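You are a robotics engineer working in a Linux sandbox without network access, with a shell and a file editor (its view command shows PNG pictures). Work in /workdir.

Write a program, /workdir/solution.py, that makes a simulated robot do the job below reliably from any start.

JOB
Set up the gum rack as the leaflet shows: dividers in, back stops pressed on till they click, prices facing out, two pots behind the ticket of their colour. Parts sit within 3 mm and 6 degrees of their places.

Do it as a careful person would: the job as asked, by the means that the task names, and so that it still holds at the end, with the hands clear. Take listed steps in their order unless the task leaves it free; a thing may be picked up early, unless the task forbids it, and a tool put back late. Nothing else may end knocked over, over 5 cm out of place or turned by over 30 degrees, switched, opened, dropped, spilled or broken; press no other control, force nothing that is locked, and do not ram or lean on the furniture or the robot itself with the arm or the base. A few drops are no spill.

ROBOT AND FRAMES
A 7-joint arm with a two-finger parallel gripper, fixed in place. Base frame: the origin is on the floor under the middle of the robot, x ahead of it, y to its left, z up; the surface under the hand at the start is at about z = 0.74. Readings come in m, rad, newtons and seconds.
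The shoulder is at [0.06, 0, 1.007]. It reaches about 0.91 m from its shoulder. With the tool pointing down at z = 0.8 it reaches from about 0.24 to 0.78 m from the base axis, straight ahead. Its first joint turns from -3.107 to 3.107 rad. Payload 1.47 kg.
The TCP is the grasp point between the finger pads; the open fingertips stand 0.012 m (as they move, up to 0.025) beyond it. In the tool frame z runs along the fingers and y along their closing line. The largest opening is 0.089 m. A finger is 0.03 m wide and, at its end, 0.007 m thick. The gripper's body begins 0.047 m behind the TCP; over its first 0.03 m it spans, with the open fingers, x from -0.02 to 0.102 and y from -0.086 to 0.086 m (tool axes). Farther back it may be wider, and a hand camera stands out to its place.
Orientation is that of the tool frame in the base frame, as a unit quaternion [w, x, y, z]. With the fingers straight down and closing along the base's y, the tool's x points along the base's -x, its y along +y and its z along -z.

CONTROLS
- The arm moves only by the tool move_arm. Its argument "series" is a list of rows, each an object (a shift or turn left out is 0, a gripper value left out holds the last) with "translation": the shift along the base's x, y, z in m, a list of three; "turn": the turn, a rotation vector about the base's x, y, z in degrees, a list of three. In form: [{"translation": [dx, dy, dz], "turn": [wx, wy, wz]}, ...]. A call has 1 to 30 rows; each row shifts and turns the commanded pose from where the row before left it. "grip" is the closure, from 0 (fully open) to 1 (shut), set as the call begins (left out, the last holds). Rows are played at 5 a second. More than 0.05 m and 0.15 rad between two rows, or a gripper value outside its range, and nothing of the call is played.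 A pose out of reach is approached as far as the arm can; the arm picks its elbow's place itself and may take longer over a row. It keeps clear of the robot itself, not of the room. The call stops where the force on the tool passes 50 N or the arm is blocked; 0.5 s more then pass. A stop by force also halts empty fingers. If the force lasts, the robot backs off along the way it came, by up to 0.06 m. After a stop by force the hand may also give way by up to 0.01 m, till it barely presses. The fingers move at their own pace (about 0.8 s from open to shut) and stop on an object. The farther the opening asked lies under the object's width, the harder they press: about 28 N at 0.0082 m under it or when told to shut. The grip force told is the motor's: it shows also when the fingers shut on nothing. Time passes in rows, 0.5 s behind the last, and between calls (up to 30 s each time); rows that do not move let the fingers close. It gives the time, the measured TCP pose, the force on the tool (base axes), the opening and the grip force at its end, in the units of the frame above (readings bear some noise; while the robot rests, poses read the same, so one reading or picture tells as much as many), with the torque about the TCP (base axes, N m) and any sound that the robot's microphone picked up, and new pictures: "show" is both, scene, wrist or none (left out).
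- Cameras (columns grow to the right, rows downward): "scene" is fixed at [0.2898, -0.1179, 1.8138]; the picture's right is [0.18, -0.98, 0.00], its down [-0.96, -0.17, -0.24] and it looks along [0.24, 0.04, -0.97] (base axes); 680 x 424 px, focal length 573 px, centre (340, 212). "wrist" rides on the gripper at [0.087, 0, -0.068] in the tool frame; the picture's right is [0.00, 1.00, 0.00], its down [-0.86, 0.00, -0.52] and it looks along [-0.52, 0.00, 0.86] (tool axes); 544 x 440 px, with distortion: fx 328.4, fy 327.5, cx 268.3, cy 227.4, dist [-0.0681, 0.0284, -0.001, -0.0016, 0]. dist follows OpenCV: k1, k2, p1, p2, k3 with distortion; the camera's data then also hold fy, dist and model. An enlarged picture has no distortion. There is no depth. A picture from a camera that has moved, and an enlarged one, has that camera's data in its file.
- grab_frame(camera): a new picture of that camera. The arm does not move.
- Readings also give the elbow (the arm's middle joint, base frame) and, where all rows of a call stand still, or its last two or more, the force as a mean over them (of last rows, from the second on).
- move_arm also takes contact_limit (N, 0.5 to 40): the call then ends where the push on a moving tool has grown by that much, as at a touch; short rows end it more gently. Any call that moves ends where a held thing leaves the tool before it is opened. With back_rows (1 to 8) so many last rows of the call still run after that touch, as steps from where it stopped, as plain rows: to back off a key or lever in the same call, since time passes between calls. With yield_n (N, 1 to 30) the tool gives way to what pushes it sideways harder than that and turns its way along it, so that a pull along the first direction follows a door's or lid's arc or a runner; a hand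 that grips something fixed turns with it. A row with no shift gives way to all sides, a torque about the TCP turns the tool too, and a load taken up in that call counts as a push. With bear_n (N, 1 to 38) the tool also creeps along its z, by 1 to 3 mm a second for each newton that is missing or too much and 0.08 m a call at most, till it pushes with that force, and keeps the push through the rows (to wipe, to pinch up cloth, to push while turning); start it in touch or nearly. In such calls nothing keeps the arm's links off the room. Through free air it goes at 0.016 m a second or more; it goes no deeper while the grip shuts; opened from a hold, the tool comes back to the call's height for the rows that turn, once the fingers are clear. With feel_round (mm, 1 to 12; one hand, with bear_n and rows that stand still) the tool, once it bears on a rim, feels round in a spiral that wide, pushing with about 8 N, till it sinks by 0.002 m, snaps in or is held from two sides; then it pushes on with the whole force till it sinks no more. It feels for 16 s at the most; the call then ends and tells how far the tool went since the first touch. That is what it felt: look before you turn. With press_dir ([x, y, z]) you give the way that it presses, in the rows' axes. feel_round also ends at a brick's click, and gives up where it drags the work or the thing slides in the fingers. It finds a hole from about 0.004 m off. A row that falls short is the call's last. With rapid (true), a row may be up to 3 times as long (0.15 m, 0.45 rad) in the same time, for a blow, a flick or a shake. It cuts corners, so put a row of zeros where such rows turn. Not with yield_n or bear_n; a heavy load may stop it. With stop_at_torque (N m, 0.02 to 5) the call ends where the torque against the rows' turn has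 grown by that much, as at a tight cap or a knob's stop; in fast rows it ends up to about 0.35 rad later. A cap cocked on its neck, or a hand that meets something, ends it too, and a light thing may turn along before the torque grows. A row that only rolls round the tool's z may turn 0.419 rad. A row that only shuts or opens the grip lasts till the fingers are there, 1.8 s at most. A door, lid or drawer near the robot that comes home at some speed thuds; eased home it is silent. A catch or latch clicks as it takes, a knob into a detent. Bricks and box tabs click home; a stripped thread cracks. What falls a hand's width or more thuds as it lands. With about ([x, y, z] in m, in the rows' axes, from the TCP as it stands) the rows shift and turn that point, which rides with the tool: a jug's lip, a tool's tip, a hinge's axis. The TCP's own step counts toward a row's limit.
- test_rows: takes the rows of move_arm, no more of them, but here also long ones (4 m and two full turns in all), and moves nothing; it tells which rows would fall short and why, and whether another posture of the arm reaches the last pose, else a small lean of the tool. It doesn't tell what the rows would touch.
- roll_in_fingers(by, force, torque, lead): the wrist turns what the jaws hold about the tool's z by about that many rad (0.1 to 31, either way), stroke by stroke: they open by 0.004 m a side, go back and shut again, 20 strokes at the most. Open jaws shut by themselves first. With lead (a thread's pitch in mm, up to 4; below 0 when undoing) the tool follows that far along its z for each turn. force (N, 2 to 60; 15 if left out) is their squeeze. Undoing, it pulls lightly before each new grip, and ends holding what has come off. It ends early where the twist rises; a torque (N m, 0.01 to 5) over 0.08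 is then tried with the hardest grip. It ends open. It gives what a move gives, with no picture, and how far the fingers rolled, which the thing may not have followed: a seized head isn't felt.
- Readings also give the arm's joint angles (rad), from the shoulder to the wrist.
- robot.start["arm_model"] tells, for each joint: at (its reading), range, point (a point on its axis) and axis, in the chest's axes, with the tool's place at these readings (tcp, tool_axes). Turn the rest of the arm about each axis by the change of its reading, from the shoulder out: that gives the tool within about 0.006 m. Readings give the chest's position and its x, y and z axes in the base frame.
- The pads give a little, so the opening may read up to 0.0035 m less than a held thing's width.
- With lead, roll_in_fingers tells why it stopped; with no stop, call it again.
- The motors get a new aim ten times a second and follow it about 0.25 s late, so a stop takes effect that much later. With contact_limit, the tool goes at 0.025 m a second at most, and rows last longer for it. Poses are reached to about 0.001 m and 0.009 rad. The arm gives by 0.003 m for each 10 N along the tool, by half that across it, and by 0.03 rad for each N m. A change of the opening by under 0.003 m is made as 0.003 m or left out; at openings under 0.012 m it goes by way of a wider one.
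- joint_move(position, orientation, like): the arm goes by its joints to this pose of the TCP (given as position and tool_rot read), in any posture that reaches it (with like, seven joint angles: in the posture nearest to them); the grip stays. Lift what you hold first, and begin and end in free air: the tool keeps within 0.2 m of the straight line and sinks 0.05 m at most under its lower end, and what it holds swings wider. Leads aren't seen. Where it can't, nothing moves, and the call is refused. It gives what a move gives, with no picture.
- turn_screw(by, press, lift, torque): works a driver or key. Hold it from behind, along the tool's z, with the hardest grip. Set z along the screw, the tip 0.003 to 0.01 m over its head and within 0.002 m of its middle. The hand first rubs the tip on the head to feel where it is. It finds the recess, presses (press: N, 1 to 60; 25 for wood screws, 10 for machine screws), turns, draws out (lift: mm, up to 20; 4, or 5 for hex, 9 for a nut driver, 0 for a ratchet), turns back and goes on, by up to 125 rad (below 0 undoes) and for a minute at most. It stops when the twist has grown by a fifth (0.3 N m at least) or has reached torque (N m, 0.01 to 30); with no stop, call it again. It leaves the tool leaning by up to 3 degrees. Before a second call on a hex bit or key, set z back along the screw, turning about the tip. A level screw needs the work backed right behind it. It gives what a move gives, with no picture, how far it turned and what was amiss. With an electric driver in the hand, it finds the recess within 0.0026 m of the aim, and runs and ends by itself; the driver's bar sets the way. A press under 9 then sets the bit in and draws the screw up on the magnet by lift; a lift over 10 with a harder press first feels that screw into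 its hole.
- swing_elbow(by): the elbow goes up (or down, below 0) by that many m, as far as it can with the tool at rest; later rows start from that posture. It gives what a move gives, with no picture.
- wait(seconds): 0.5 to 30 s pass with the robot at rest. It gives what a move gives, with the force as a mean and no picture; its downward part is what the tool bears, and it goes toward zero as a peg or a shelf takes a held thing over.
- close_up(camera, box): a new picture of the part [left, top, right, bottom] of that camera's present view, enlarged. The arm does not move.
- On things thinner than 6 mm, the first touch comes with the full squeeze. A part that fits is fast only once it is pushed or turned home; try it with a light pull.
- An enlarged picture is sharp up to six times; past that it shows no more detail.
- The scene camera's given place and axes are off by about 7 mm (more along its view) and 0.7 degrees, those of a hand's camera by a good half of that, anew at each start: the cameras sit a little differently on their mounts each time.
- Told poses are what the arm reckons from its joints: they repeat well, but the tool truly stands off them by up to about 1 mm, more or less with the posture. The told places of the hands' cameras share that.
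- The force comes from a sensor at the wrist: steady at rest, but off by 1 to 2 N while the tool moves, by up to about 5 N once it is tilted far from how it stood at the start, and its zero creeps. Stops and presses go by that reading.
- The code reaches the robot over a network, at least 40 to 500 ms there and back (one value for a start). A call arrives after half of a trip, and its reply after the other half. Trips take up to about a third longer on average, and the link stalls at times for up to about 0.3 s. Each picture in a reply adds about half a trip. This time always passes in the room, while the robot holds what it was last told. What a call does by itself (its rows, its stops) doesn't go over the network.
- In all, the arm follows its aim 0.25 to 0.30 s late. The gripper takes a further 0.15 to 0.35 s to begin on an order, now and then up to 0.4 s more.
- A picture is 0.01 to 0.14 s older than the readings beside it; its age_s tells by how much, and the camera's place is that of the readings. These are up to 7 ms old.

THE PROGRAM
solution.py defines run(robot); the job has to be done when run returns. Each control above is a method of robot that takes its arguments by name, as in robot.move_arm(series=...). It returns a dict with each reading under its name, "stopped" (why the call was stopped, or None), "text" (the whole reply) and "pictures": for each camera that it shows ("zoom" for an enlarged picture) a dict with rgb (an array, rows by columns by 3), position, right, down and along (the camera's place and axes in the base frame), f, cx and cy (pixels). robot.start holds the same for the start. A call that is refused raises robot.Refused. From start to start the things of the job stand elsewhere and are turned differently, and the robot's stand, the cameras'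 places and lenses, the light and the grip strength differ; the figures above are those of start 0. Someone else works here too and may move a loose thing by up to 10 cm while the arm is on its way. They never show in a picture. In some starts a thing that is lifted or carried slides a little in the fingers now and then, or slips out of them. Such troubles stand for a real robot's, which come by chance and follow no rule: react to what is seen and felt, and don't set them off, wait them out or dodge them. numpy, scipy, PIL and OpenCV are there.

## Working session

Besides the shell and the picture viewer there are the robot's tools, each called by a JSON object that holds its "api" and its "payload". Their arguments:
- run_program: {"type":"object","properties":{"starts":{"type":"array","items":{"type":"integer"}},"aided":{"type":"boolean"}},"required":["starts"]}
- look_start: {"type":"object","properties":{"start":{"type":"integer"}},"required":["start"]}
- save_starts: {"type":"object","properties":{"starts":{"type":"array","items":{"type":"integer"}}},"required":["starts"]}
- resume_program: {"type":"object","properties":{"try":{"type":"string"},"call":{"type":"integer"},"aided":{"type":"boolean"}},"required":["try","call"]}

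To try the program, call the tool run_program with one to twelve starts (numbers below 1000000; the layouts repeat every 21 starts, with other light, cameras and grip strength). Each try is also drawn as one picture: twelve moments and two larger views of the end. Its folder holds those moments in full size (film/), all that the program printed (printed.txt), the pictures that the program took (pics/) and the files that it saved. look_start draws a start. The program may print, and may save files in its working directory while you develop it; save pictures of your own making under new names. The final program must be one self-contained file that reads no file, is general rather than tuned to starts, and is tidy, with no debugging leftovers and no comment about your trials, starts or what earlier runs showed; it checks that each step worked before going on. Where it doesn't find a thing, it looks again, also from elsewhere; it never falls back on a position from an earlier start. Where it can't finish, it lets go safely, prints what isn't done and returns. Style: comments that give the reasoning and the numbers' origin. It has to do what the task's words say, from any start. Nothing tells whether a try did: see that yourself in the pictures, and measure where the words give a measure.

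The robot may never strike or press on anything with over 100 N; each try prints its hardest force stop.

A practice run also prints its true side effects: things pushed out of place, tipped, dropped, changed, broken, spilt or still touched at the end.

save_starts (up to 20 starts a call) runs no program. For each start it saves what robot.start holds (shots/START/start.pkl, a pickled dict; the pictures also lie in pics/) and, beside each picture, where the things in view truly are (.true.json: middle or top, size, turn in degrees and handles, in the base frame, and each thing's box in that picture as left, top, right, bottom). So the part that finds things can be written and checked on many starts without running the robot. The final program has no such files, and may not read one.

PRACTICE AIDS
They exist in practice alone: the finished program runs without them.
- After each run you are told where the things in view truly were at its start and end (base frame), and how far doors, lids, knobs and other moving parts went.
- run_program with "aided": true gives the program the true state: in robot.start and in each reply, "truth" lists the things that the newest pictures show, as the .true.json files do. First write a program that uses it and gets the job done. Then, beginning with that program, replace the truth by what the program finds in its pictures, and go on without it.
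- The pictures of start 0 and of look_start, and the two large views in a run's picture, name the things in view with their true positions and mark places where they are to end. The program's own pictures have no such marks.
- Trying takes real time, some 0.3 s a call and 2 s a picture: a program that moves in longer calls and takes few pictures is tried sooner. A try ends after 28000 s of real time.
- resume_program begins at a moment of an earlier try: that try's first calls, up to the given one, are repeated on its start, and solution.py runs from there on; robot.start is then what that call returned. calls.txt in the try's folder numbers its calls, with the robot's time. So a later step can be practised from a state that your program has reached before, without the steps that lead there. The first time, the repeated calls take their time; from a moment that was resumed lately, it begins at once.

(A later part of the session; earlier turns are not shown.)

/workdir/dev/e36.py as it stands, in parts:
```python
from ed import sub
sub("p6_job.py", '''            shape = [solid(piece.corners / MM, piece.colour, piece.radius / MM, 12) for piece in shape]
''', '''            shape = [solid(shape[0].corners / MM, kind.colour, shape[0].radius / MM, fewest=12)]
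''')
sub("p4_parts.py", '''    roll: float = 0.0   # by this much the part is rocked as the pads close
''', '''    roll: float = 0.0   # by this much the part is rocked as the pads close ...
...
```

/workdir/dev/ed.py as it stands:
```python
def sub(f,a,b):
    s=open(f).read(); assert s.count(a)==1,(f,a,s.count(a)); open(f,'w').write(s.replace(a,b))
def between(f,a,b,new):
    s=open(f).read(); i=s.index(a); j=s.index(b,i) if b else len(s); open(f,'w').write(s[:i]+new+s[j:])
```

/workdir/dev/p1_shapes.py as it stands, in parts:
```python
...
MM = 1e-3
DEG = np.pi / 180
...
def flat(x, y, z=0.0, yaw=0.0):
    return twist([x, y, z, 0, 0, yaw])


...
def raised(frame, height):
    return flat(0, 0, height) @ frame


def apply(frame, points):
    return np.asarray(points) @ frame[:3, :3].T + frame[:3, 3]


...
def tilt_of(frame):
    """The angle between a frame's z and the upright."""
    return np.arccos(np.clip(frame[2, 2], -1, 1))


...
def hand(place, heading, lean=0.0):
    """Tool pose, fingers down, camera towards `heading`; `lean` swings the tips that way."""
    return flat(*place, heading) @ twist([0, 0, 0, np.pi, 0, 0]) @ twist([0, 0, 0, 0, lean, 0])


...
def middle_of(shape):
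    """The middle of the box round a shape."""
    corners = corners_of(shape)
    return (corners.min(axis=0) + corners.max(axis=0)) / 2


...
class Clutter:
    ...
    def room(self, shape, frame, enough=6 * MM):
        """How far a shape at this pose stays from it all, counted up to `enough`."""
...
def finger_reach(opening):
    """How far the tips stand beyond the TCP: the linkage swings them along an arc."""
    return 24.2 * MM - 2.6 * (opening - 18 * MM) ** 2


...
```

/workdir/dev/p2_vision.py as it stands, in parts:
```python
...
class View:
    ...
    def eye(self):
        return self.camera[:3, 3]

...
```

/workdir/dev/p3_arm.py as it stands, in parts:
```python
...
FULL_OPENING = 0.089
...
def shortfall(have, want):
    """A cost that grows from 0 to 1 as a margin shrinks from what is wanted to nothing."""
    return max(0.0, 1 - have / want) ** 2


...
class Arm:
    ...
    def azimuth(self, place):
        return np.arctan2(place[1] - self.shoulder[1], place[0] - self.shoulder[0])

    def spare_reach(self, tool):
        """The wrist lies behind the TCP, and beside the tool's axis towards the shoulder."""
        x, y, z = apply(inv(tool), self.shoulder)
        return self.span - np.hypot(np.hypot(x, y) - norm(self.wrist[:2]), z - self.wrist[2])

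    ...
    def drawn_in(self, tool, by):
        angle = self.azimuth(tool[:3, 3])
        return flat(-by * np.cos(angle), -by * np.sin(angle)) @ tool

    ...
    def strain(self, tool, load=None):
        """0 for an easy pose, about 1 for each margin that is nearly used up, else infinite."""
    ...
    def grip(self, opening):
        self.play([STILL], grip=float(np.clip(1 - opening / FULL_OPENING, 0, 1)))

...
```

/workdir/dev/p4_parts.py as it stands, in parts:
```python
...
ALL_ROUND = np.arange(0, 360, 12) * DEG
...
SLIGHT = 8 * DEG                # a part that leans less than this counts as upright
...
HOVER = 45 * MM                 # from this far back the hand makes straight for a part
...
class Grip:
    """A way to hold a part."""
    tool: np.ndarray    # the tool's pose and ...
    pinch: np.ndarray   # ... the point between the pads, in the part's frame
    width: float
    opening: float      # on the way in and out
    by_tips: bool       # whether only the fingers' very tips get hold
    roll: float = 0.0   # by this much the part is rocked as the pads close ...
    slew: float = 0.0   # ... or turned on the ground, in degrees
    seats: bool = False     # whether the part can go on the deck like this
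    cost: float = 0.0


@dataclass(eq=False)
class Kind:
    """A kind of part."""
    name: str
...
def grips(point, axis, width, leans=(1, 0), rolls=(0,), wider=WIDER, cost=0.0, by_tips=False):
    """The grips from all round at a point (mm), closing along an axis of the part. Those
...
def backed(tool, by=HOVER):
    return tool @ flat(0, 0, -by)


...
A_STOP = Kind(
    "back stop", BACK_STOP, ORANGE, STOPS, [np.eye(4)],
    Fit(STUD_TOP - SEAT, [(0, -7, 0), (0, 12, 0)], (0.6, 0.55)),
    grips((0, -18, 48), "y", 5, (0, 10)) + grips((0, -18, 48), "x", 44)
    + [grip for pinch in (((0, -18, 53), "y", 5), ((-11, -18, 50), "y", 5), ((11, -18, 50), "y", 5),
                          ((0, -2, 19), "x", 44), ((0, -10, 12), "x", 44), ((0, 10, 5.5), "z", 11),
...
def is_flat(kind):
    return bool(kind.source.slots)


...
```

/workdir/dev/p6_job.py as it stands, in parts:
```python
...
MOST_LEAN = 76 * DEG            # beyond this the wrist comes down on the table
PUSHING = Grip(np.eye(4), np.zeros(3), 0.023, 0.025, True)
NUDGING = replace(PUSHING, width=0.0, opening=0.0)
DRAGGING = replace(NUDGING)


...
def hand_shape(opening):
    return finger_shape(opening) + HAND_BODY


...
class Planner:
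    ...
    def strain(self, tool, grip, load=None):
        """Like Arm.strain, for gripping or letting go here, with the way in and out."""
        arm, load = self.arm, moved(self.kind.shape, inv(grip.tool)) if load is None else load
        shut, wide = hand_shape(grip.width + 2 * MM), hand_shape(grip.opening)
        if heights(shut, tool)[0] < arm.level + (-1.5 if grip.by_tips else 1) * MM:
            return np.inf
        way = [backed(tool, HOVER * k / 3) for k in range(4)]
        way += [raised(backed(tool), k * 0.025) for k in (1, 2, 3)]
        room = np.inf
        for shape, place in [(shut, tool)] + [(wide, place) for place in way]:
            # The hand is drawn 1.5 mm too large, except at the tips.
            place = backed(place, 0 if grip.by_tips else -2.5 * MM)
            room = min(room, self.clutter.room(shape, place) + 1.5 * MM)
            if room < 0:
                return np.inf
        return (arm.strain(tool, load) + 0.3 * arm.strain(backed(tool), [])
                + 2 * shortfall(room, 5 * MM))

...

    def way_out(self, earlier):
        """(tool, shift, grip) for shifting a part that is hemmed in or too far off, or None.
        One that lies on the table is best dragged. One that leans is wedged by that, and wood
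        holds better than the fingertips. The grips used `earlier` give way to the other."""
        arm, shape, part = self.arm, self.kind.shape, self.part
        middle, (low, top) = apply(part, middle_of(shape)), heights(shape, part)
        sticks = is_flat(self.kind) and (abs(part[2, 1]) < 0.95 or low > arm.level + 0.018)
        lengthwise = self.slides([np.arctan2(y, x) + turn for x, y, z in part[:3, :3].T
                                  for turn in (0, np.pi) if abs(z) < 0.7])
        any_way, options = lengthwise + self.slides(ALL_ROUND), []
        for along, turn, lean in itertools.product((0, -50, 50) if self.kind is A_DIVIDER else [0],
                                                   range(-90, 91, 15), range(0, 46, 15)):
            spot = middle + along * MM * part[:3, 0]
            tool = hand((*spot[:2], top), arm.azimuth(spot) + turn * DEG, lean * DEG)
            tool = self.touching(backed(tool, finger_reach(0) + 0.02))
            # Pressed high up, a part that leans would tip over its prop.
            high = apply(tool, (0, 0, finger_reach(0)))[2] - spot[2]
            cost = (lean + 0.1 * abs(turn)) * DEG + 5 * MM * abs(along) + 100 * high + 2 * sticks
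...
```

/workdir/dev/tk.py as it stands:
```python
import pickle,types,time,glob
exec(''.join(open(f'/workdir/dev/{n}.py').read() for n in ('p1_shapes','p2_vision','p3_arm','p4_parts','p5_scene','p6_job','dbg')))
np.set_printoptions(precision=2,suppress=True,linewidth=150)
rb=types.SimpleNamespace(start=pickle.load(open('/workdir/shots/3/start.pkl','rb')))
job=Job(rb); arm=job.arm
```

{"api": "run_program", "payload": {"starts": [242,243,244,245,246,247,248,249,250,251], "aided": false}}

```text
start 242: the program ran to its end; ended at 982 s after 555 calls; force stops 0; side effects: none; picture: runs/034_start242/film.png
truly, at the start (base frame, m): lane deck middle [0.458, 0.03, 0.752], turned 108.0 degrees; lane divider middle [0.547, 0.319, 0.772], turned -92.0 degrees; lane divider middle [0.545, 0.285, 0.772], turned -92.0 degrees; lane divider middle [0.544, 0.251, 0.772], turned -92.0 degrees; lane divider middle [0.543, 0.217, 0.772], turned -92.0 degrees; mint price ticket middle [0.637, 0.402, 0.774], turned -93.0 degrees; mint gum pot middle [0.671, -0.38, 0.78], turned -11.0 degrees; mint gum pot middle [0.516, -0.15, 0.78], turned -22.0 degrees; peach price ticket middle [0.685, 0.4, 0.774], turned -93.0 degrees; peach gum pot middle [0.7, -0.078, 0.78], turned 48.0 degrees; peach gum pot middle [0.456, -0.337, 0.78], turned 19.0 degrees; blueberry price ticket middle [0.589, 0.405, 0.774], turned -93.0 degrees; blueberry gum pot middle [0.629, -0.272, 0.78], turned 14.0 degrees; blueberry gum pot middle [0.422, -0.206, 0.78], turned 43.0 degrees; back stop middle [0.452, 0.507, 0.771], turned -120.0 degrees; back stop middle [0.645, 0.517, 0.771], turned -74.0 degrees
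truly, at the end (base frame, m): lane deck middle [0.458, 0.03, 0.752], turned 108.0 degrees; lane divider middle [0.427, 0.117, 0.773], turned -72.0 degrees; lane divider middle [0.447, 0.059, 0.773], turned -72.0 degrees; lane divider middle [0.466, 0.0, 0.773], turned -72.0 degrees; lane divider middle [0.485, -0.06, 0.773], turned -72.0 degrees; mint price ticket middle [0.561, -0.002, 0.775], turned 108.0 degrees; mint gum pot middle [0.521, -0.015, 0.792], turned 37.0 degrees; mint gum pot middle [0.473, -0.032, 0.792], turned 11.0 degrees; peach price ticket middle [0.541, 0.057, 0.775], turned 108.0 degrees; peach gum pot middle [0.502, 0.044, 0.792], turned 67.0 degrees; peach gum pot middle [0.453, 0.028, 0.792], turned 82.0 degrees; blueberry price ticket middle [0.522, 0.115, 0.775], turned 108.0 degrees; blueberry gum pot middle [0.484, 0.102, 0.792], turned 63.0 degrees; blueberry gum pot middle [0.434, 0.087, 0.792], turned 91.0 degrees; back stop middle [0.427, -0.046, 0.782], turned 108.0 degrees; back stop middle [0.389, 0.072, 0.782], turned 108.0 degrees
The rack is set up.

start 243: the program ran to its end; ended at 1108 s after 573 calls; force stops 0; side effects: none; picture: runs/034_start243/film.png
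truly, at the start (base frame, m): lane deck middle [0.655, -0.016, 0.752], turned 101.0 degrees; lane divider middle [0.672, 0.241, 0.772], turned -90.0 degrees; lane divider middle [0.673, 0.207, 0.772], turned -90.0 degrees; lane divider middle [0.673, 0.173, 0.772], turned -90.0 degrees; lane divider middle [0.673, 0.139, 0.772], turned -90.0 degrees; mint price ticket middle [0.502, 0.339, 0.774], turned -104.0 degrees; mint gum pot middle [0.526, -0.454, 0.78], turned 6.0 degrees; mint gum pot middle [0.478, -0.14, 0.78], turned -107.0 degrees; peach price ticket middle [0.549, 0.327, 0.774], turned -104.0 degrees; peach gum pot middle [0.626, -0.221, 0.78], turned 35.0 degrees; peach gum pot middle [0.428, -0.288, 0.78], turned -39.0 degrees; blueberry price ticket middle [0.456, 0.35, 0.774], turned -104.0 degrees; blueberry gum pot middle [0.668, -0.329, 0.78], turned 15.0 degrees; blueberry gum pot middle [0.508, -0.324, 0.78], turned -6.0 degrees; back stop middle [0.484, 0.443, 0.771], turned -65.0 degrees; back stop middle [0.771, 0.382, 0.771], turned -69.0 degrees
truly, at the end (base frame, m): lane deck middle [0.654, -0.016, 0.752], turned 101.0 degrees; lane divider middle [0.635, 0.076, 0.773], turned -79.0 degrees; lane divider middle [0.646, 0.014, 0.773], turned -79.0 degrees; lane divider middle [0.658, -0.046, 0.773], turned -79.0 degrees; lane divider middle [0.669, -0.107, 0.773], turned -79.0 degrees; mint price ticket middle [0.752, -0.06, 0.775], turned 100.0 degrees; mint gum pot middle [0.711, -0.068, 0.792], turned 63.0 degrees; mint gum pot middle [0.66, -0.078, 0.792], turned -82.0 degrees; peach price ticket middle [0.739, 0.001, 0.775], turned 101.0 degrees; peach gum pot middle [0.7, -0.006, 0.792], turned 59.0 degrees; peach gum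 pot middle [0.649, -0.016, 0.792], turned 15.0 degrees; blueberry price ticket middle [0.729, 0.061, 0.775], turned 101.0 degrees; blueberry gum pot middle [0.688, 0.054, 0.792], turned 57.0 degrees; blueberry gum pot middle [0.638, 0.045, 0.792], turned 37.0 degrees; back stop middle [0.613, -0.086, 0.782], turned 100.0 degrees; back stop middle [0.59, 0.036, 0.782], turned 100.0 degrees
The rack is set up.

start 244: the program ran to its end; ended at 967 s after 567 calls; force stops 0; side effects: none; picture: runs/034_start244/film.png
truly, at the start (base frame, m): lane deck middle [0.473, -0.06, 0.752], turned 12.0 degrees; lane divider middle [0.648, 0.216, 0.772], turned -93.0 degrees; lane divider middle [0.646, 0.182, 0.772], turned -93.0 degrees; lane divider middle [0.644, 0.148, 0.772], turned -93.0 degrees; lane divider middle [0.642, 0.114, 0.772], turned -93.0 degrees; mint price ticket middle [0.583, 0.301, 0.774], turned -95.0 degrees; mint gum pot middle [0.664, -0.503, 0.78], turned -37.0 degrees; mint gum pot middle [0.424, -0.249, 0.78], turned 3.0 degrees; peach price ticket middle [0.631, 0.296, 0.774], turned -95.0 degrees; peach gum pot middle [0.528, -0.232, 0.78], turned 38.0 degrees; peach gum pot middle [0.418, -0.447, 0.78], turned -25.0 degrees; blueberry price ticket middle [0.535, 0.305, 0.774], turned -95.0 degrees; blueberry gum pot middle [0.61, -0.386, 0.78], turned 60.0 degrees; blueberry gum pot middle [0.614, -0.289, 0.78], turned 33.0 degrees; back stop middle [0.4, 0.304, 0.771], turned -109.0 degrees; back stop middle [0.741, 0.36, 0.771], turned -123.0 degrees
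truly, at the end (base frame, m): lane deck middle [0.472, -0.06, 0.752], turned 12.0 degrees; lane divider middle [0.563, -0.037, 0.773], turned 12.0 degrees; lane divider middle [0.502, -0.051, 0.773], turned 12.0 degrees; lane divider middle [0.44, -0.064, 0.773], turned 12.0 degrees; lane divider middle [0.381, -0.076, 0.773], turned 12.0 degrees; mint price ticket middle [0.43, -0.158, 0.775], turned 12.0 degrees; mint gum pot middle [0.422, -0.118, 0.792], turned -71.0 degrees; mint gum pot middle [0.411, -0.066, 0.792], turned 134.0 degrees; peach price ticket middle [0.49, -0.144, 0.775], turned 12.0 degrees; peach gum pot middle [0.47, -0.054, 0.792], turned -10.0 degrees; peach gum pot middle [0.482, -0.105, 0.792], turned -58.0 degrees; blueberry price ticket middle [0.551, -0.133, 0.775], turned 12.0 degrees; blueberry gum pot middle [0.543, -0.091, 0.792], turned 13.0 degrees; blueberry gum pot middle [0.532, -0.04, 0.792], turned -16.0 degrees; back stop middle [0.4, -0.021, 0.782], turned 12.0 degrees; back stop middle [0.522, 0.005, 0.782], turned 12.0 degrees
The rack is set up.

start 245: the program ran to its end; ended at 1127 s after 684 calls; force stops 0; side effects: none; picture: runs/034_start245/film.png
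truly, at the start (base frame, m): lane deck middle [0.547, -0.059, 0.752], turned -86.0 degrees; lane divider middle [0.63, 0.212, 0.772], turned -85.0 degrees; lane divider middle [0.633, 0.178, 0.772], turned -85.0 degrees; lane divider middle [0.636, 0.144, 0.772], turned -85.0 degrees; lane divider middle [0.638, 0.111, 0.772], turned -85.0 degrees; mint price ticket middle [0.605, 0.298, 0.774], turned -82.0 degrees; mint gum pot middle [0.693, -0.43, 0.78], turned -116.0 degrees; mint gum pot middle [0.431, -0.255, 0.78], turned -48.0 degrees; peach price ticket middle [0.653, 0.304, 0.774], turned -82.0 degrees; peach gum pot middle [0.68, -0.24, 0.78], turned -9.0 degrees; peach gum pot middle [0.42, -0.434, 0.78], turned -127.0 degrees; blueberry price ticket middle [0.558, 0.291, 0.774], turned -82.0 degrees; blueberry gum pot middle [0.645, -0.343, 0.78], turned 76.0 degrees; blueberry gum pot middle [0.564, -0.279, 0.78], turned 14.0 degrees; back stop middle [0.39, 0.258, 0.771], turned -87.0 degrees; back stop middle [0.744, 0.301, 0.771], turned -114.0 degrees
truly, at the end (base frame, m): lane deck middle [0.548, -0.06, 0.752], turned -85.0 degrees; lane divider middle [0.559, -0.152, 0.773], turned -85.0 degrees; lane divider middle [0.553, -0.092, 0.773], turned -85.0 degrees; lane divider middle [0.547, -0.029, 0.773], turned -85.0 degrees; lane divider middle [0.543, 0.033, 0.773], turned -85.0 degrees; mint price ticket middle [0.454, -0.005, 0.775], turned -85.0 degrees; mint gum pot middle [0.497, -0.001, 0.792], turned -95.0 degrees; mint gum pot middle [0.549, 0.003, 0.792], turned -12.0 degrees; peach price ticket middle [0.461, -0.068, 0.775], turned -85.0 degrees; peach gum pot middle [0.503, -0.063, 0.792], turned 11.0 degrees; peach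 gum pot middle [0.554, -0.06, 0.792], turned -77.0 degrees; blueberry price ticket middle [0.466, -0.13, 0.775], turned -84.0 degrees; blueberry gum pot middle [0.508, -0.125, 0.792], turned 111.0 degrees; blueberry gum pot middle [0.56, -0.12, 0.792], turned 49.0 degrees; back stop middle [0.595, 0.007, 0.782], turned -86.0 degrees; back stop middle [0.601, -0.055, 0.782], turned -84.0 degrees
slip mint pot [ 0.677 -0.398  0.844] 
slip mint pot [ 0.498 -0.151  0.844] thud
The rack is set up.

start 246: the program ran to its end; ended at 1037 s after 590 calls; force stops 0; side effects: none; picture: runs/034_start246/film.png
truly, at the start (base frame, m): lane deck middle [0.634, 0.007, 0.752], turned 1.0 degrees; lane divider middle [0.628, 0.266, 0.772], turned -88.0 degrees; lane divider middle [0.629, 0.232, 0.772], turned -88.0 degrees; lane divider middle [0.63, 0.198, 0.772], turned -88.0 degrees; lane divider middle [0.631, 0.164, 0.772], turned -88.0 degrees; mint price ticket middle [0.573, 0.354, 0.774], turned -91.0 degrees; mint gum pot middle [0.755, -0.403, 0.78], turned -70.0 degrees; mint gum pot middle [0.646, -0.151, 0.78], turned -40.0 degrees; peach price ticket middle [0.621, 0.354, 0.774], turned -91.0 degrees; peach gum pot middle [0.531, -0.202, 0.78], turned 20.0 degrees; peach gum pot middle [0.517, -0.39, 0.78], turned 28.0 degrees; blueberry price ticket middle [0.525, 0.355, 0.774], turned -91.0 degrees; blueberry gum pot middle [0.682, -0.316, 0.78], turned 52.0 degrees; blueberry gum pot middle [0.405, -0.233, 0.78], turned 19.0 degrees; back stop middle [0.422, 0.331, 0.771], turned -106.0 degrees; back stop middle [0.767, 0.404, 0.771], turned -117.0 degrees
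truly, at the end (base frame, m): lane deck middle [0.634, 0.007, 0.752], turned 1.0 degrees; lane divider middle [0.727, 0.012, 0.773], turned 1.0 degrees; lane divider middle [0.665, 0.011, 0.773], turned 1.0 degrees; lane divider middle [0.603, 0.009, 0.773], turned 1.0 degrees; lane divider middle [0.541, 0.008, 0.773], turned 1.0 degrees; mint price ticket middle [0.574, -0.08, 0.775], turned 1.0 degrees; mint gum pot middle [0.573, -0.04, 0.792], turned 51.0 degrees; mint gum pot middle [0.572, 0.012, 0.792], turned 64.0 degrees; peach price ticket middle [0.636, -0.079, 0.775], turned 1.0 degrees; peach gum pot middle [0.634, 0.013, 0.792], turned -37.0 degrees; peach gum pot middle [0.635, -0.039, 0.792], turned -16.0 degrees; blueberry price ticket middle [0.698, -0.079, 0.775], turned 1.0 degrees; blueberry gum pot middle [0.696, 0.015, 0.792], turned -7.0 degrees; blueberry gum pot middle [0.697, -0.038, 0.792], turned -51.0 degrees; back stop middle [0.571, 0.059, 0.782], turned 2.0 degrees; back stop middle [0.695, 0.062, 0.782], turned 1.0 degrees
The rack is set up.

start 247: the program ran to its end; ended at 907 s after 570 calls; force stops 0; side effects: none; picture: runs/034_start247/film.png
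truly, at the start (base frame, m): lane deck middle [0.64, -0.068, 0.752], turned 81.0 degrees; lane divider middle [0.636, 0.206, 0.772], turned -99.0 degrees; lane divider middle [0.631, 0.172, 0.772], turned -99.0 degrees; lane divider middle [0.626, 0.139, 0.772], turned -99.0 degrees; lane divider middle [0.621, 0.105, 0.772], turned -99.0 degrees; mint price ticket middle [0.682, 0.304, 0.774], turned -90.0 degrees; mint gum pot middle [0.505, -0.523, 0.78], turned -113.0 degrees; mint gum pot middle [0.467, -0.12, 0.78], turned -35.0 degrees; peach price ticket middle [0.73, 0.303, 0.774], turned -90.0 degrees; peach gum pot middle [0.69, -0.26, 0.78], turned 60.0 degrees; peach gum pot middle [0.409, -0.38, 0.78], turned 6.0 degrees; blueberry price ticket middle [0.634, 0.304, 0.774], turned -90.0 degrees; blueberry gum pot middle [0.693, -0.363, 0.78], turned 19.0 degrees; blueberry gum pot middle [0.604, -0.267, 0.78], turned 42.0 degrees; back stop middle [0.529, 0.3, 0.771], turned -99.0 degrees; back stop middle [0.66, 0.41, 0.771], turned -77.0 degrees
truly, at the end (base frame, m): lane deck middle [0.64, -0.067, 0.752], turned 81.0 degrees; lane divider middle [0.652, 0.025, 0.773], turned -99.0 degrees; lane divider middle [0.643, -0.036, 0.773], turned -99.0 degrees; lane divider middle [0.633, -0.098, 0.773], turned -99.0 degrees; lane divider middle [0.622, -0.159, 0.773], turned -99.0 degrees; mint price ticket middle [0.715, -0.142, 0.775], turned 81.0 degrees; mint gum pot middle [0.676, -0.137, 0.792], turned -76.0 degrees; mint gum pot middle [0.624, -0.128, 0.792], turned -29.0 degrees; peach price ticket middle [0.727, -0.081, 0.775], turned 80.0 degrees; peach gum pot middle [0.686, -0.075, 0.792], turned 64.0 degrees; peach gum pot middle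 [0.634, -0.066, 0.791], turned 38.0 degrees; blueberry price ticket middle [0.737, -0.02, 0.775], turned 81.0 degrees; blueberry gum pot middle [0.696, -0.014, 0.792], turned 39.0 degrees; blueberry gum pot middle [0.645, -0.005, 0.792], turned 61.0 degrees; back stop middle [0.578, -0.12, 0.782], turned 80.0 degrees; back stop middle [0.598, 0.002, 0.782], turned 81.0 degrees
The rack is set up.

start 248: the program ran to its end; ended at 1368 s after 776 calls; force stops 0; side effects: none; picture: runs/034_start248/film.png
truly, at the start (base frame, m): lane deck middle [0.457, 0.032, 0.752], turned -83.0 degrees; lane divider middle [0.646, 0.306, 0.772], turned -93.0 degrees; lane divider middle [0.644, 0.272, 0.772], turned -93.0 degrees; lane divider middle [0.642, 0.238, 0.772], turned -93.0 degrees; lane divider middle [0.64, 0.204, 0.772], turned -93.0 degrees; mint price ticket middle [0.561, 0.393, 0.774], turned -99.0 degrees; mint gum pot middle [0.601, -0.394, 0.78], turned -25.0 degrees; mint gum pot middle [0.445, -0.15, 0.78], turned -29.0 degrees; peach price ticket middle [0.608, 0.386, 0.774], turned -99.0 degrees; peach gum pot middle [0.741, -0.131, 0.78], turned 46.0 degrees; peach gum pot middle [0.483, -0.315, 0.78], turned -14.0 degrees; blueberry price ticket middle [0.513, 0.4, 0.774], turned -99.0 degrees; blueberry gum pot middle [0.635, -0.187, 0.78], turned 81.0 degrees; blueberry gum pot middle [0.535, -0.134, 0.78], turned 40.0 degrees; back stop middle [0.417, 0.445, 0.771], turned -62.0 degrees; back stop middle [0.651, 0.531, 0.771], turned -90.0 degrees
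truly, at the end (base frame, m): lane deck middle [0.456, 0.031, 0.752], turned -83.0 degrees; lane divider middle [0.47, -0.06, 0.773], turned -83.0 degrees; lane divider middle [0.462, 0.001, 0.773], turned -83.0 degrees; lane divider middle [0.455, 0.062, 0.773], turned -83.0 degrees; lane divider middle [0.447, 0.124, 0.773], turned 97.0 degrees; mint price ticket middle [0.362, 0.082, 0.775], turned -83.0 degrees; mint gum pot middle [0.404, 0.088, 0.792], turned 13.0 degrees; mint gum pot middle [0.454, 0.094, 0.792], turned -5.0 degrees; peach price ticket middle [0.369, 0.021, 0.775], turned -83.0 degrees; peach gum pot middle [0.412, 0.026, 0.792], turned 69.0 degrees; peach gum pot middle [0.462, 0.033, 0.792], turned 25.0 degrees; blueberry price ticket middle [0.376, -0.042, 0.775], turned -83.0 degrees; blueberry gum pot middle [0.419, -0.035, 0.792], turned 103.0 degrees; blueberry gum pot middle [0.47, -0.029, 0.792], turned 62.0 degrees; back stop middle [0.516, -0.024, 0.782], turned -83.0 degrees; back stop middle [0.508, 0.038, 0.782], turned -82.0 degrees
slip divider [0.447 0.124 0.844] 
slip back stop [0.606 0.503 0.845] thud
The rack is set up.

start 249: the program ran to its end; ended at 970 s after 601 calls; force stops 0; side effects: none; picture: runs/034_start249/film.png
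truly, at the start (base frame, m): lane deck middle [0.526, -0.035, 0.752], turned 92.0 degrees; lane divider middle [0.581, 0.252, 0.772], turned -98.0 degrees; lane divider middle [0.576, 0.218, 0.772], turned -98.0 degrees; lane divider middle [0.571, 0.185, 0.772], turned -98.0 degrees; lane divider middle [0.567, 0.151, 0.772], turned -98.0 degrees; mint price ticket middle [0.541, 0.344, 0.774], turned -83.0 degrees; mint gum pot middle [0.709, -0.301, 0.78], turned 6.0 degrees; mint gum pot middle [0.445, -0.198, 0.78], turned -25.0 degrees; peach price ticket middle [0.588, 0.35, 0.774], turned -83.0 degrees; peach gum pot middle [0.554, -0.204, 0.78], turned -1.0 degrees; peach gum pot middle [0.523, -0.408, 0.78], turned 18.0 degrees; blueberry price ticket middle [0.493, 0.338, 0.774], turned -83.0 degrees; blueberry gum pot middle [0.611, -0.354, 0.78], turned 42.0 degrees; blueberry gum pot middle [0.449, -0.3, 0.78], turned 2.0 degrees; back stop middle [0.416, 0.31, 0.771], turned -63.0 degrees; back stop middle [0.716, 0.456, 0.771], turned -104.0 degrees
truly, at the end (base frame, m): lane deck middle [0.526, -0.035, 0.752], turned 92.0 degrees; lane divider middle [0.521, 0.057, 0.773], turned -88.0 degrees; lane divider middle [0.523, -0.004, 0.773], turned -88.0 degrees; lane divider middle [0.525, -0.066, 0.773], turned -88.0 degrees; lane divider middle [0.527, -0.128, 0.773], turned -88.0 degrees; mint price ticket middle [0.615, -0.094, 0.775], turned 92.0 degrees; mint gum pot middle [0.575, -0.095, 0.792], turned 37.0 degrees; mint gum pot middle [0.523, -0.097, 0.792], turned 7.0 degrees; peach price ticket middle [0.613, -0.032, 0.775], turned 92.0 degrees; peach gum pot middle [0.521, -0.035, 0.792], turned 15.0 degrees; peach gum pot middle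 [0.572, -0.033, 0.792], turned 65.0 degrees; blueberry price ticket middle [0.612, 0.03, 0.775], turned 92.0 degrees; blueberry gum pot middle [0.572, 0.028, 0.792], turned 74.0 degrees; blueberry gum pot middle [0.519, 0.027, 0.792], turned 49.0 degrees; back stop middle [0.475, -0.098, 0.782], turned 92.0 degrees; back stop middle [0.471, 0.025, 0.782], turned 92.0 degrees
slip mint ticket [0.545 0.321 0.844] 
The rack is set up.

start 250: the program ran to its end; ended at 1503 s after 579 calls; force stops 0; side effects: none; picture: runs/034_start250/film.png
truly, at the start (base frame, m): lane deck middle [0.482, -0.068, 0.752], turned 107.0 degrees; lane divider middle [0.549, 0.194, 0.772], turned -91.0 degrees; lane divider middle [0.549, 0.16, 0.772], turned -91.0 degrees; lane divider middle [0.548, 0.126, 0.772], turned -91.0 degrees; lane divider middle [0.548, 0.092, 0.772], turned -91.0 degrees; mint price ticket middle [0.603, 0.279, 0.774], turned -82.0 degrees; mint gum pot middle [0.689, -0.456, 0.78], turned -176.0 degrees; mint gum pot middle [0.5, -0.241, 0.78], turned -9.0 degrees; peach price ticket middle [0.651, 0.286, 0.774], turned -82.0 degrees; peach gum pot middle [0.692, -0.306, 0.78], turned 17.0 degrees; peach gum pot middle [0.581, -0.495, 0.78], turned -81.0 degrees; blueberry price ticket middle [0.556, 0.273, 0.774], turned -82.0 degrees; blueberry gum pot middle [0.605, -0.38, 0.78], turned 50.0 degrees; blueberry gum pot middle [0.462, -0.359, 0.78], turned 32.0 degrees; back stop middle [0.408, 0.37, 0.771], turned -109.0 degrees; back stop middle [0.783, 0.353, 0.771], turned -108.0 degrees
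truly, at the end (base frame, m): lane deck middle [0.482, -0.068, 0.752], turned 107.0 degrees; lane divider middle [0.451, 0.02, 0.773], turned -73.0 degrees; lane divider middle [0.471, -0.039, 0.773], turned -73.0 degrees; lane divider middle [0.489, -0.098, 0.773], turned -73.0 degrees; lane divider middle [0.508, -0.158, 0.773], turned -73.0 degrees; mint price ticket middle [0.603, 0.279, 0.774], turned -82.0 degrees; mint gum pot middle [0.689, -0.456, 0.78], turned -176.0 degrees; mint gum pot middle [0.5, -0.241, 0.78], turned -9.0 degrees; peach price ticket middle [0.651, 0.286, 0.774], turned -82.0 degrees; peach gum pot middle [0.692, -0.306, 0.78], turned 17.0 degrees; peach gum pot middle [0.581, -0.495, 0.78], turned -81.0 degrees; blueberry price ticket middle [0.556, 0.273, 0.774], turned -82.0 degrees; blueberry gum pot middle [0.605, -0.38, 0.78], turned 50.0 degrees; back stop middle [0.45, -0.143, 0.782], turned 106.0 degrees; back stop middle [0.881, 0.384, 0.771], turned -101.0 degrees; back stop middle [0.431, -0.084, 0.782], turned 107.0 degrees
Not done: back stop, mint ticket, peach ticket, blueberry ticket, mint pot, peach pot, blueberry pot, mint pot, peach pot, blueberry pot (there is no way to move the back stop).

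start 251: the program ran to its end; ended at 940 s after 567 calls; force stops 0; side effects: none; picture: runs/034_start251/film.png
truly, at the start (base frame, m): lane deck middle [0.655, 0.005, 0.752], turned 2.0 degrees; lane divider middle [0.426, 0.276, 0.772], turned -72.0 degrees; lane divider middle [0.437, 0.244, 0.772], turned -72.0 degrees; lane divider middle [0.447, 0.212, 0.772], turned -72.0 degrees; lane divider middle [0.458, 0.179, 0.772], turned -72.0 degrees; mint price ticket middle [0.593, 0.381, 0.774], turned -81.0 degrees; mint gum pot middle [0.69, -0.402, 0.78], turned -10.0 degrees; mint gum pot middle [0.428, -0.085, 0.78], turned -50.0 degrees; peach price ticket middle [0.64, 0.388, 0.774], turned -81.0 degrees; peach gum pot middle [0.625, -0.174, 0.78], turned 34.0 degrees; peach gum pot middle [0.414, -0.311, 0.78], turned -5.0 degrees; blueberry price ticket middle [0.545, 0.374, 0.774], turned -81.0 degrees; blueberry gum pot middle [0.715, -0.273, 0.78], turned 45.0 degrees; blueberry gum pot middle [0.592, -0.254, 0.78], turned 7.0 degrees; back stop middle [0.449, 0.482, 0.771], turned -62.0 degrees; back stop middle [0.762, 0.414, 0.771], turned -65.0 degrees
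truly, at the end (base frame, m): lane deck middle [0.655, 0.004, 0.752], turned 2.0 degrees; lane divider middle [0.748, 0.01, 0.773], turned 2.0 degrees; lane divider middle [0.686, 0.008, 0.773], turned 2.0 degrees; lane divider middle [0.624, 0.006, 0.773], turned 2.0 degrees; lane divider middle [0.562, 0.004, 0.773], turned 2.0 degrees; mint price ticket middle [0.596, -0.086, 0.775], turned 2.0 degrees; mint gum pot middle [0.595, -0.044, 0.792], turned -69.0 degrees; mint gum pot middle [0.593, 0.009, 0.792], turned 57.0 degrees; peach price ticket middle [0.658, -0.084, 0.775], turned 2.0 degrees; peach gum pot middle [0.657, -0.042, 0.792], turned -38.0 degrees; peach gum pot middle [0.654, 0.009, 0.792], turned -47.0 degrees; blueberry price ticket middle [0.72, -0.081, 0.775], turned 2.0 degrees; blueberry gum pot middle [0.719, -0.039, 0.792], turned 168.0 degrees; blueberry gum pot middle [0.716, 0.012, 0.792], turned -51.0 degrees; back stop middle [0.653, 0.057, 0.782], turned 2.0 degrees; back stop middle [0.715, 0.06, 0.782], turned 2.0 degrees
The rack is set up.
```

```bash
cd /workdir && grep -v "^      t\|^   fit\|  cand" runs/034_start250/log.txt | grep -n -i "stop" | sed -n '1,40p' | cut -c1-170; cat dev/tlane.py | head -50
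```

```text
6:survey back stop 1.74 <406.4 369.4 739.6|-0.0 0.0 -108.5> 1.70 <780.0 355.4 739.8|-0.0 0.0 -104.8> 1.68 <486.0 372.5 739.8|0.0 -0.0 -71.9>
39:  down -0.08 stopped in row 6: the force on the tool changed by as much as was asked; the commanded pose now lies on the row's line, as far along as the tool got [-0.3
68:  down -0.79 stopped in row 7: the force on the tool changed by as much as was asked; the commanded pose now lies on the row's line, as far along as the tool got [-0.5
90:  down -0.26 stopped in row 6: the force on the tool changed by as much as was asked; the commanded pose now lies on the row's line, as far along as the tool got [-0.4
120:  down -0.38 stopped in row 7: the force on the tool changed by as much as was asked; the commanded pose now lies on the row's line, as far along as the tool got [0.3
126:  visit back stop  1.24
127:take back stop <407.6 369.9 739.2|-0.0 0.0 -109.0> grip <-0.0 -18.0 61.8|0.0 180.0 0.0> 5.00 0.00 lean 0.03
141:  down 1.10 stopped in row 4: the force on the tool changed by as much as was asked; the commanded pose now lies on the row's line, as far along as the tool got [-0.4
145:DONE back stop [0.00 0.00 0.00 -0.00 0.00 -0.00]
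147:  visit back stop  0.61
148:take back stop <486.6 372.3 738.9|-0.0 0.0 -72.0> grip <-0.0 -18.0 61.8|0.0 180.0 0.0> 5.00 0.00 lean 0.02
164:  down 0.83 stopped in row 5: the force on the tool changed by as much as was asked; the commanded pose now lies on the row's line, as far along as the tool got [-0.4
168:DONE back stop [-0.00 -0.00 0.00 0.00 0.00 0.00]
170:  visit back stop  4.55
172:take back stop <783.6 352.6 739.7|0.0 0.0 -108.0> grip <16.8 -18.0 62.5|-0.0 -155.0 -0.0> 5.00 0.00 lean 25.02
174:TROUBLE the back stop is not where it was
179:survey back stop 1.75 <873.9 369.7 739.7|0.0 -0.0 -100.8>
184:  visit back stop  0.53
186:DRAG back stop <846.0 357.1 830.3|-154.7 -33.5 -64.1> [-10.00 17.32 0.00]
188:HUNT back stop None [881.85 384.81]
189:HUNT back stop 0.28 [870.43 380.18]
244:HUNT back stop 0.84 [882.97 386.33]
245:HUNT back stop -0.28
247:HUNT back stop 1.40
249:HUNT back stop -0.84
250:HUNT back stop -1.40
251:TROUBLE no back stop is to be found
253:HUNT back stop None [877.05 385.88]
254:HUNT back stop 0.28 [868.42 378.63]
273:FOUND back stop <881.7 384.0 739.9|0.0 -0.0 -100.7>
275:TROUBLE there is no way to move the back stop
276:HUNT back stop None [879.37 385.45]
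277:HUNT back stop 0.28 [869.77 379.22]
295:FOUND back stop <881.2 383.6 739.9|0.0 0.0 -100.7>
297:TROUBLE there is no way to move the back stop
298:HUNT back stop None [881.11 385.01]
299:HUNT back stop 0.28 [868.59 378.48]
348:FOUND back stop <881.3 383.8 739.9|0.0 -0.0 -101.1>
350:TROUBLE there is no way to move the back stop
351:HUNT back stop None [881.17 385.56]
exec(open('/workdir/dev/tk.py').read())
import sys
KINDS={k.name:k for k in [A_DIVIDER,A_STOP,*A_TICKET.values(),*A_POT.values()]}
shapes = [DECK, DIVIDER, BACK_STOP, DIVIDER_STAND, TICKET_STAND, *TICKETS.values(), *POTS.values()]
log=lambda *a:None
d=pickle.load(open('/workdir/runs/029_start19/stray002.pkl','rb')); kind=KINDS[d['name']]
arm.level=d['level']; arm.leaflet=d['leaflet']; scene=job.scene
things=[(shapes[i],p) for i,p in d['things']]; scene.things=lambda:things
for s,p in things:
    if s is DECK: scene.spots[THE_DECK]=[p]
    if s is DIVIDER_STAND: scene.spots[DIVIDERS]=[p]
    if s is TICKET_STAND: scene.spots[PRICES]=[p]
deck=scene.frame(THE_DECK)
scene.bare_spots=lambda near,r:[flat(0.42,-0.28,arm.level),flat(0.5,0.42,arm.level)]
part=twist(np.r_[0.5114,0.0144,0.7521,np.array([-50.8,-92.4,92.4])*DEG])
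print(untwist(inv(deck)@part)*[1e3,1e3,1e3,57,57,57], apply(inv(deck)@part,middle_of(kind.shape))*1e3)
goal=[g for k,g in steps_for([MINT,PEACH,BLUEBERRY]) if k is kind][0]
P=Planner(scene,kind,part,goal)
for pick in P.picks(part,kind.grips):
    g=pick.grip
    if g.by_tips:
        tool=gripping(part,g)
        print(round(g.width*1e3),round(g.opening*1e3),round(lean_of(tool)/DEG),round(wrap(heading_of(tool))/DEG),P.pick_strain(pick),'arm',arm.strain(tool,[]),[round(P.clutter.room([pc],tool)*1e3,1) for pc in hand_shape(g.opening)]) if P.pick_strain(pick)<np.inf else 0
t=time.time(); pick,goal=P.by_way_of_rest(); print(pick and (pick.grip.slew,pick.grip.width),goal and goal.holder and goal.holder.name,time.time()-t)
```

View /workdir/runs/034_start250/film.png

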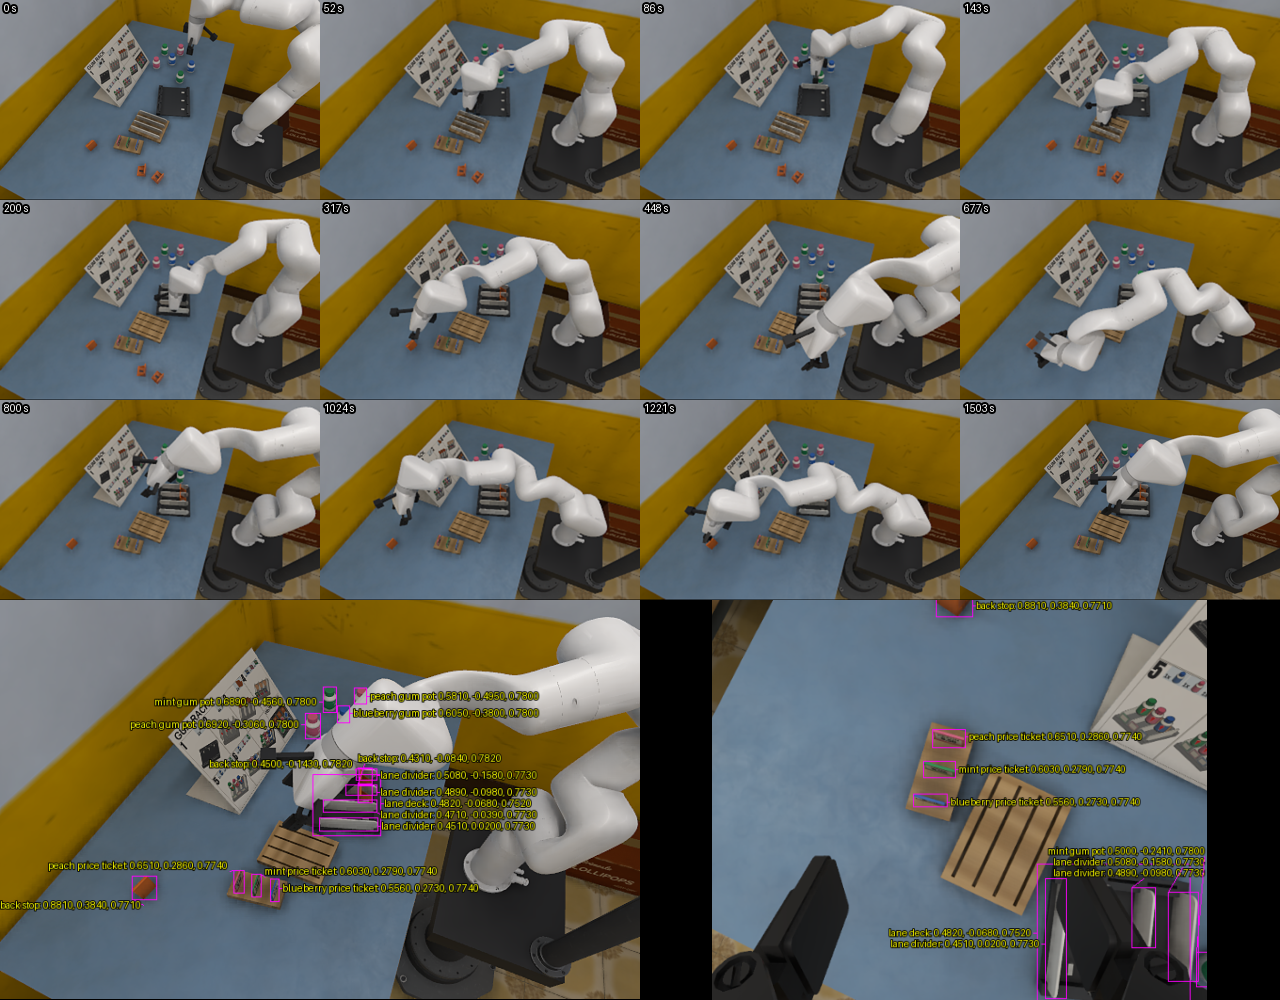

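```bash
cd /workdir/dev && export OMP_NUM_THREADS=1 OPENBLAS_NUM_THREADS=1 && cat tk.py; python3 - <<'E'
exec(open('/workdir/dev/tk.py').read())
print('span',arm.span,'wrist',arm.wrist,'shoulder',arm.shoulder, np.array(arm.model['range']))
arm.leaflet=None
# farthest level distance of the point between the pads, by lean and height
for z in (0.02,0.05,0.075):
  for lean in (0,20,30,40,50,55,60,65,70,75):
    ok=[];kin=[]
    for r in np.arange(0.6,1.0,0.002):
        t=hand((0.06+r,0,0.74+z),0,lean*DEG)@flat(0,0,-(finger_reach(0.04)-0.010))
        if arm.spare_reach(t)>0: kin.append(r)
        if arm.strain(t,[])<np.inf: ok.append(r)
    print(z,lean,'kin',round(max(kin),3),'ok',(round(min(ok),3),round(max(ok),3)) if ok else None)
E
```

```text
import pickle,types,time,glob
exec(''.join(open(f'/workdir/dev/{n}.py').read() for n in ('p1_shapes','p2_vision','p3_arm','p4_parts','p5_scene','p6_job','dbg')))
np.set_printoptions(precision=2,suppress=True,linewidth=150)
rb=types.SimpleNamespace(start=pickle.load(open('/workdir/shots/3/start.pkl','rb')))
job=Job(rb); arm=job.arm
span 0.6488113079527155 wrist [ 0.05  0.06 -0.25] shoulder [0.06 0.   1.01] [[-3.05  3.05]
 [-2.02  2.06]
 [-3.05  3.05]
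 [-0.05  3.16]
 [-3.05  3.05]
 [-1.66  3.11]
 [-3.05  3.05]]
0.02 0 kin 0.724 ok (np.float64(0.6), np.float64(0.718))
0.02 20 kin 0.808 ok (np.float64(0.6), np.float64(0.802))
0.02 30 kin 0.84 ok (np.float64(0.724), np.float64(0.834))
0.02 40 kin 0.866 ok (np.float64(0.824), np.float64(0.86))
0.02 50 kin 0.88 ok None
0.02 55 kin 0.884 ok None
0.02 60 kin 0.884 ok None
0.02 65 kin 0.882 ok None
0.02 70 kin 0.876 ok None
0.02 75 kin 0.87 ok None
0.05 0 kin 0.722 ok (np.float64(0.6), np.float64(0.716))
0.05 20 kin 0.808 ok (np.float64(0.6), np.float64(0.802))
0.05 30 kin 0.842 ok (np.float64(0.7), np.float64(0.836))
0.05 40 kin 0.87 ok (np.float64(0.814), np.float64(0.864))
0.05 50 kin 0.886 ok (np.float64(0.88), np.float64(0.88))
0.05 55 kin 0.89 ok None
0.05 60 kin 0.892 ok None
0.05 65 kin 0.89 ok None
0.05 70 kin 0.886 ok None
0.05 75 kin 0.878 ok None
0.075 0 kin 0.72 ok (np.float64(0.6), np.float64(0.714))
0.075 20 kin 0.808 ok (np.float64(0.6), np.float64(0.802))
0.075 30 kin 0.844 ok (np.float64(0.678), np.float64(0.838))
0.075 40 kin 0.872 ok (np.float64(0.804), np.float64(0.866))
0.075 50 kin 0.89 ok (np.float64(0.878), np.float64(0.884))
0.075 55 kin 0.896 ok None
0.075 60 kin 0.898 ok None
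0.075 65 kin 0.898 ok None
0.075 70 kin 0.894 ok None
0.075 75 kin 0.888 ok None
```

```bash
cd /workdir/dev && export OMP_NUM_THREADS=1 OPENBLAS_NUM_THREADS=1 && grep -n "DBG" p6_job.py | sed -n 1,60p | cut -c1-150 | grep -n -i "drag\|shove\|push" ; python3 - <<'E'
from ed import sub
sub('p4_parts.py','''    cost: float = 0.0


@dataclass(eq=False)
class Kind''','''    cost: float = 0.0
    hover: float = HOVER    # 0 if the hand comes straight down


@dataclass(eq=False)
class Kind''')
sub('p6_job.py','''PUSHING = Grip(np.eye(4), np.zeros(3), 0.023, 0.025, True)
NUDGING = replace(PUSHING, width=0.0, opening=0.0)
DRAGGING = replace(NUDGING)
''','''PUSHING = Grip(np.eye(4), np.zeros(3), 0.023, 0.025, by_tips=True, hover=0.0)
NUDGING = replace(PUSHING, width=0.0, opening=0.0)
DRAGGING = replace(NUDGING)
HAULING = replace(NUDGING, opening=FULL_OPENING)
''')
sub('p6_job.py','''        way = [backed(tool, HOVER * k / 3) for k in range(4)]
        way += [raised(backed(tool), k * 0.025) for k in (1, 2, 3)]
''','''        hover = backed(tool, grip.hover)
        way = [backed(tool, back) for back in np.arange(0, grip.hover, 0.015)]
        way += [raised(hover, up) for up in np.arange(0, 0.125 - grip.hover, 0.025)]
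''')
sub('p6_job.py','''        return (arm.strain(tool, load) + 0.3 * arm.strain(backed(tool), [])
                + 2 * shortfall(room, 5 * MM))''','''        return arm.strain(tool, load) + 0.3 * arm.strain(hover, []) + 2 * shortfall(room, 5 * MM)''')
sub('p6_job.py','''    def way_out(self, earlier):''','''    def hauls(self):
        """(cost, (tool, shift, grip)) for pinching a far stop or pot, however it is turned and
        if only with the pads' corners, and drawing it in. The hand has to lean by some 45
        degrees to get there, and then can come back but little before the wrist is straight."""
        arm, kind, found = self.arm, self.kind, []
        by_wall = kind is A_STOP and tilt_of(self.part) < SLIGHT
        spot = apply(self.part, kind.grips[0].pinch if by_wall else middle_of(kind.shape))
        if is_flat(kind) or norm((spot - arm.shoulder)[:2]) < 0.7:
            return []
        slides = self.slides([arm.azimuth(spot) + np.pi])
        for lean, short in itertools.product(range(20, 50, 2), np.arange(0, 31, 3) * MM):
            pads = arm.drawn_in(hand(spot, arm.azimuth(spot), lean * DEG), short)
            tool = backed(pads, finger_reach(0) - 10 * MM)
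            if self.itself.room(hand_shape(FULL_OPENING), inv(self.part) @ tool) > 2 * MM:
                found += [(cost + 100 * short - 3, (tool, shift, HAULING)) for cost, shift in slides]
        return found

    def way_out(self, earlier):''')
sub('p6_job.py','''        any_way, options = lengthwise + self.slides(ALL_ROUND), []''','''        any_way, options = lengthwise + self.slides(ALL_ROUND), self.hauls()''')
E
grep -n "def shove" -A32 p6_job.py
```

```text
21:554:        log("DRAG" if grip is DRAGGING else "PUSH" if grip is PUSHING else "PUSH-NUDGE", self.kind.name, tool, shift * 1e3)  #DBG
22:565:            dbg_shot(arm, "push")  #DBG
23:572:            dbg_shot(arm, "drag")  #DBG
568:    def shove(self, part, tool, shift, grip):
569-        """Moves a part without gripping it: pushes it along the ground, or drags it with the
570-        shut fingertips pressed lightly on it."""
571-        arm = self.arm
572-        log("DRAG" if grip is DRAGGING else "PUSH" if grip is PUSHING else "PUSH-NUDGE", self.kind.name, tool, shift * 1e3)  #DBG
573-        arm.grip(grip.opening)
574-        arm.travel(tool)
575-        self.misses.append(tool)
576-        self.shoves.append(grip)
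577-        self.approach(raised(tool, 0.012))
578-        self.traces, self.last = [], pose(shift) @ part
579-        touched = not arm.creep(raised(tool, -(15 if grip is DRAGGING else 2) * MM), 1.5 * MM)
580-        if grip is not DRAGGING:
581-            arm.follow([raised(arm.tool, 2 * MM * touched)])
582-            arm.creep(pose(shift) @ raised(tool, arm.tool[2, 3] - tool[2, 3]), 2 * MM)
583-            dbg_shot(arm, "push")  #DBG
584-            arm.follow([pose(-5 * MM * unit(shift)) @ arm.tool], 2 * MM)
585-        elif touched:
586-            # A part that leans sinks as it slides off its prop, so the start is slow.
587-            first = unit(shift) * 20 * MM
588-            arm.rub(first, 5, 0.7 * MM)
589-            arm.rub(shift - first, 4)
590-            dbg_shot(arm, "drag")  #DBG
591-        arm.follow([raised(arm.tool, 0.01)], 3 * MM)
592-        arm.follow([arm.aloft(arm.tool)])
593-        arm.grip(FULL_OPENING)
594-
595-    def set_aside(self):
596-        """Frees the hand by setting the held part down at a safe place."""
597-        part, grip = self.arm.tool @ self.held, replace(self.grip, tool=inv(self.held))
598-        _, goal = Planner(self.scene, self.kind, part, self.goal).by_way_of_rest(Pick(part, grip))
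599-        if goal is None:
600-            raise Trouble(f"there is no place to set the {self.kind.name} down")
```

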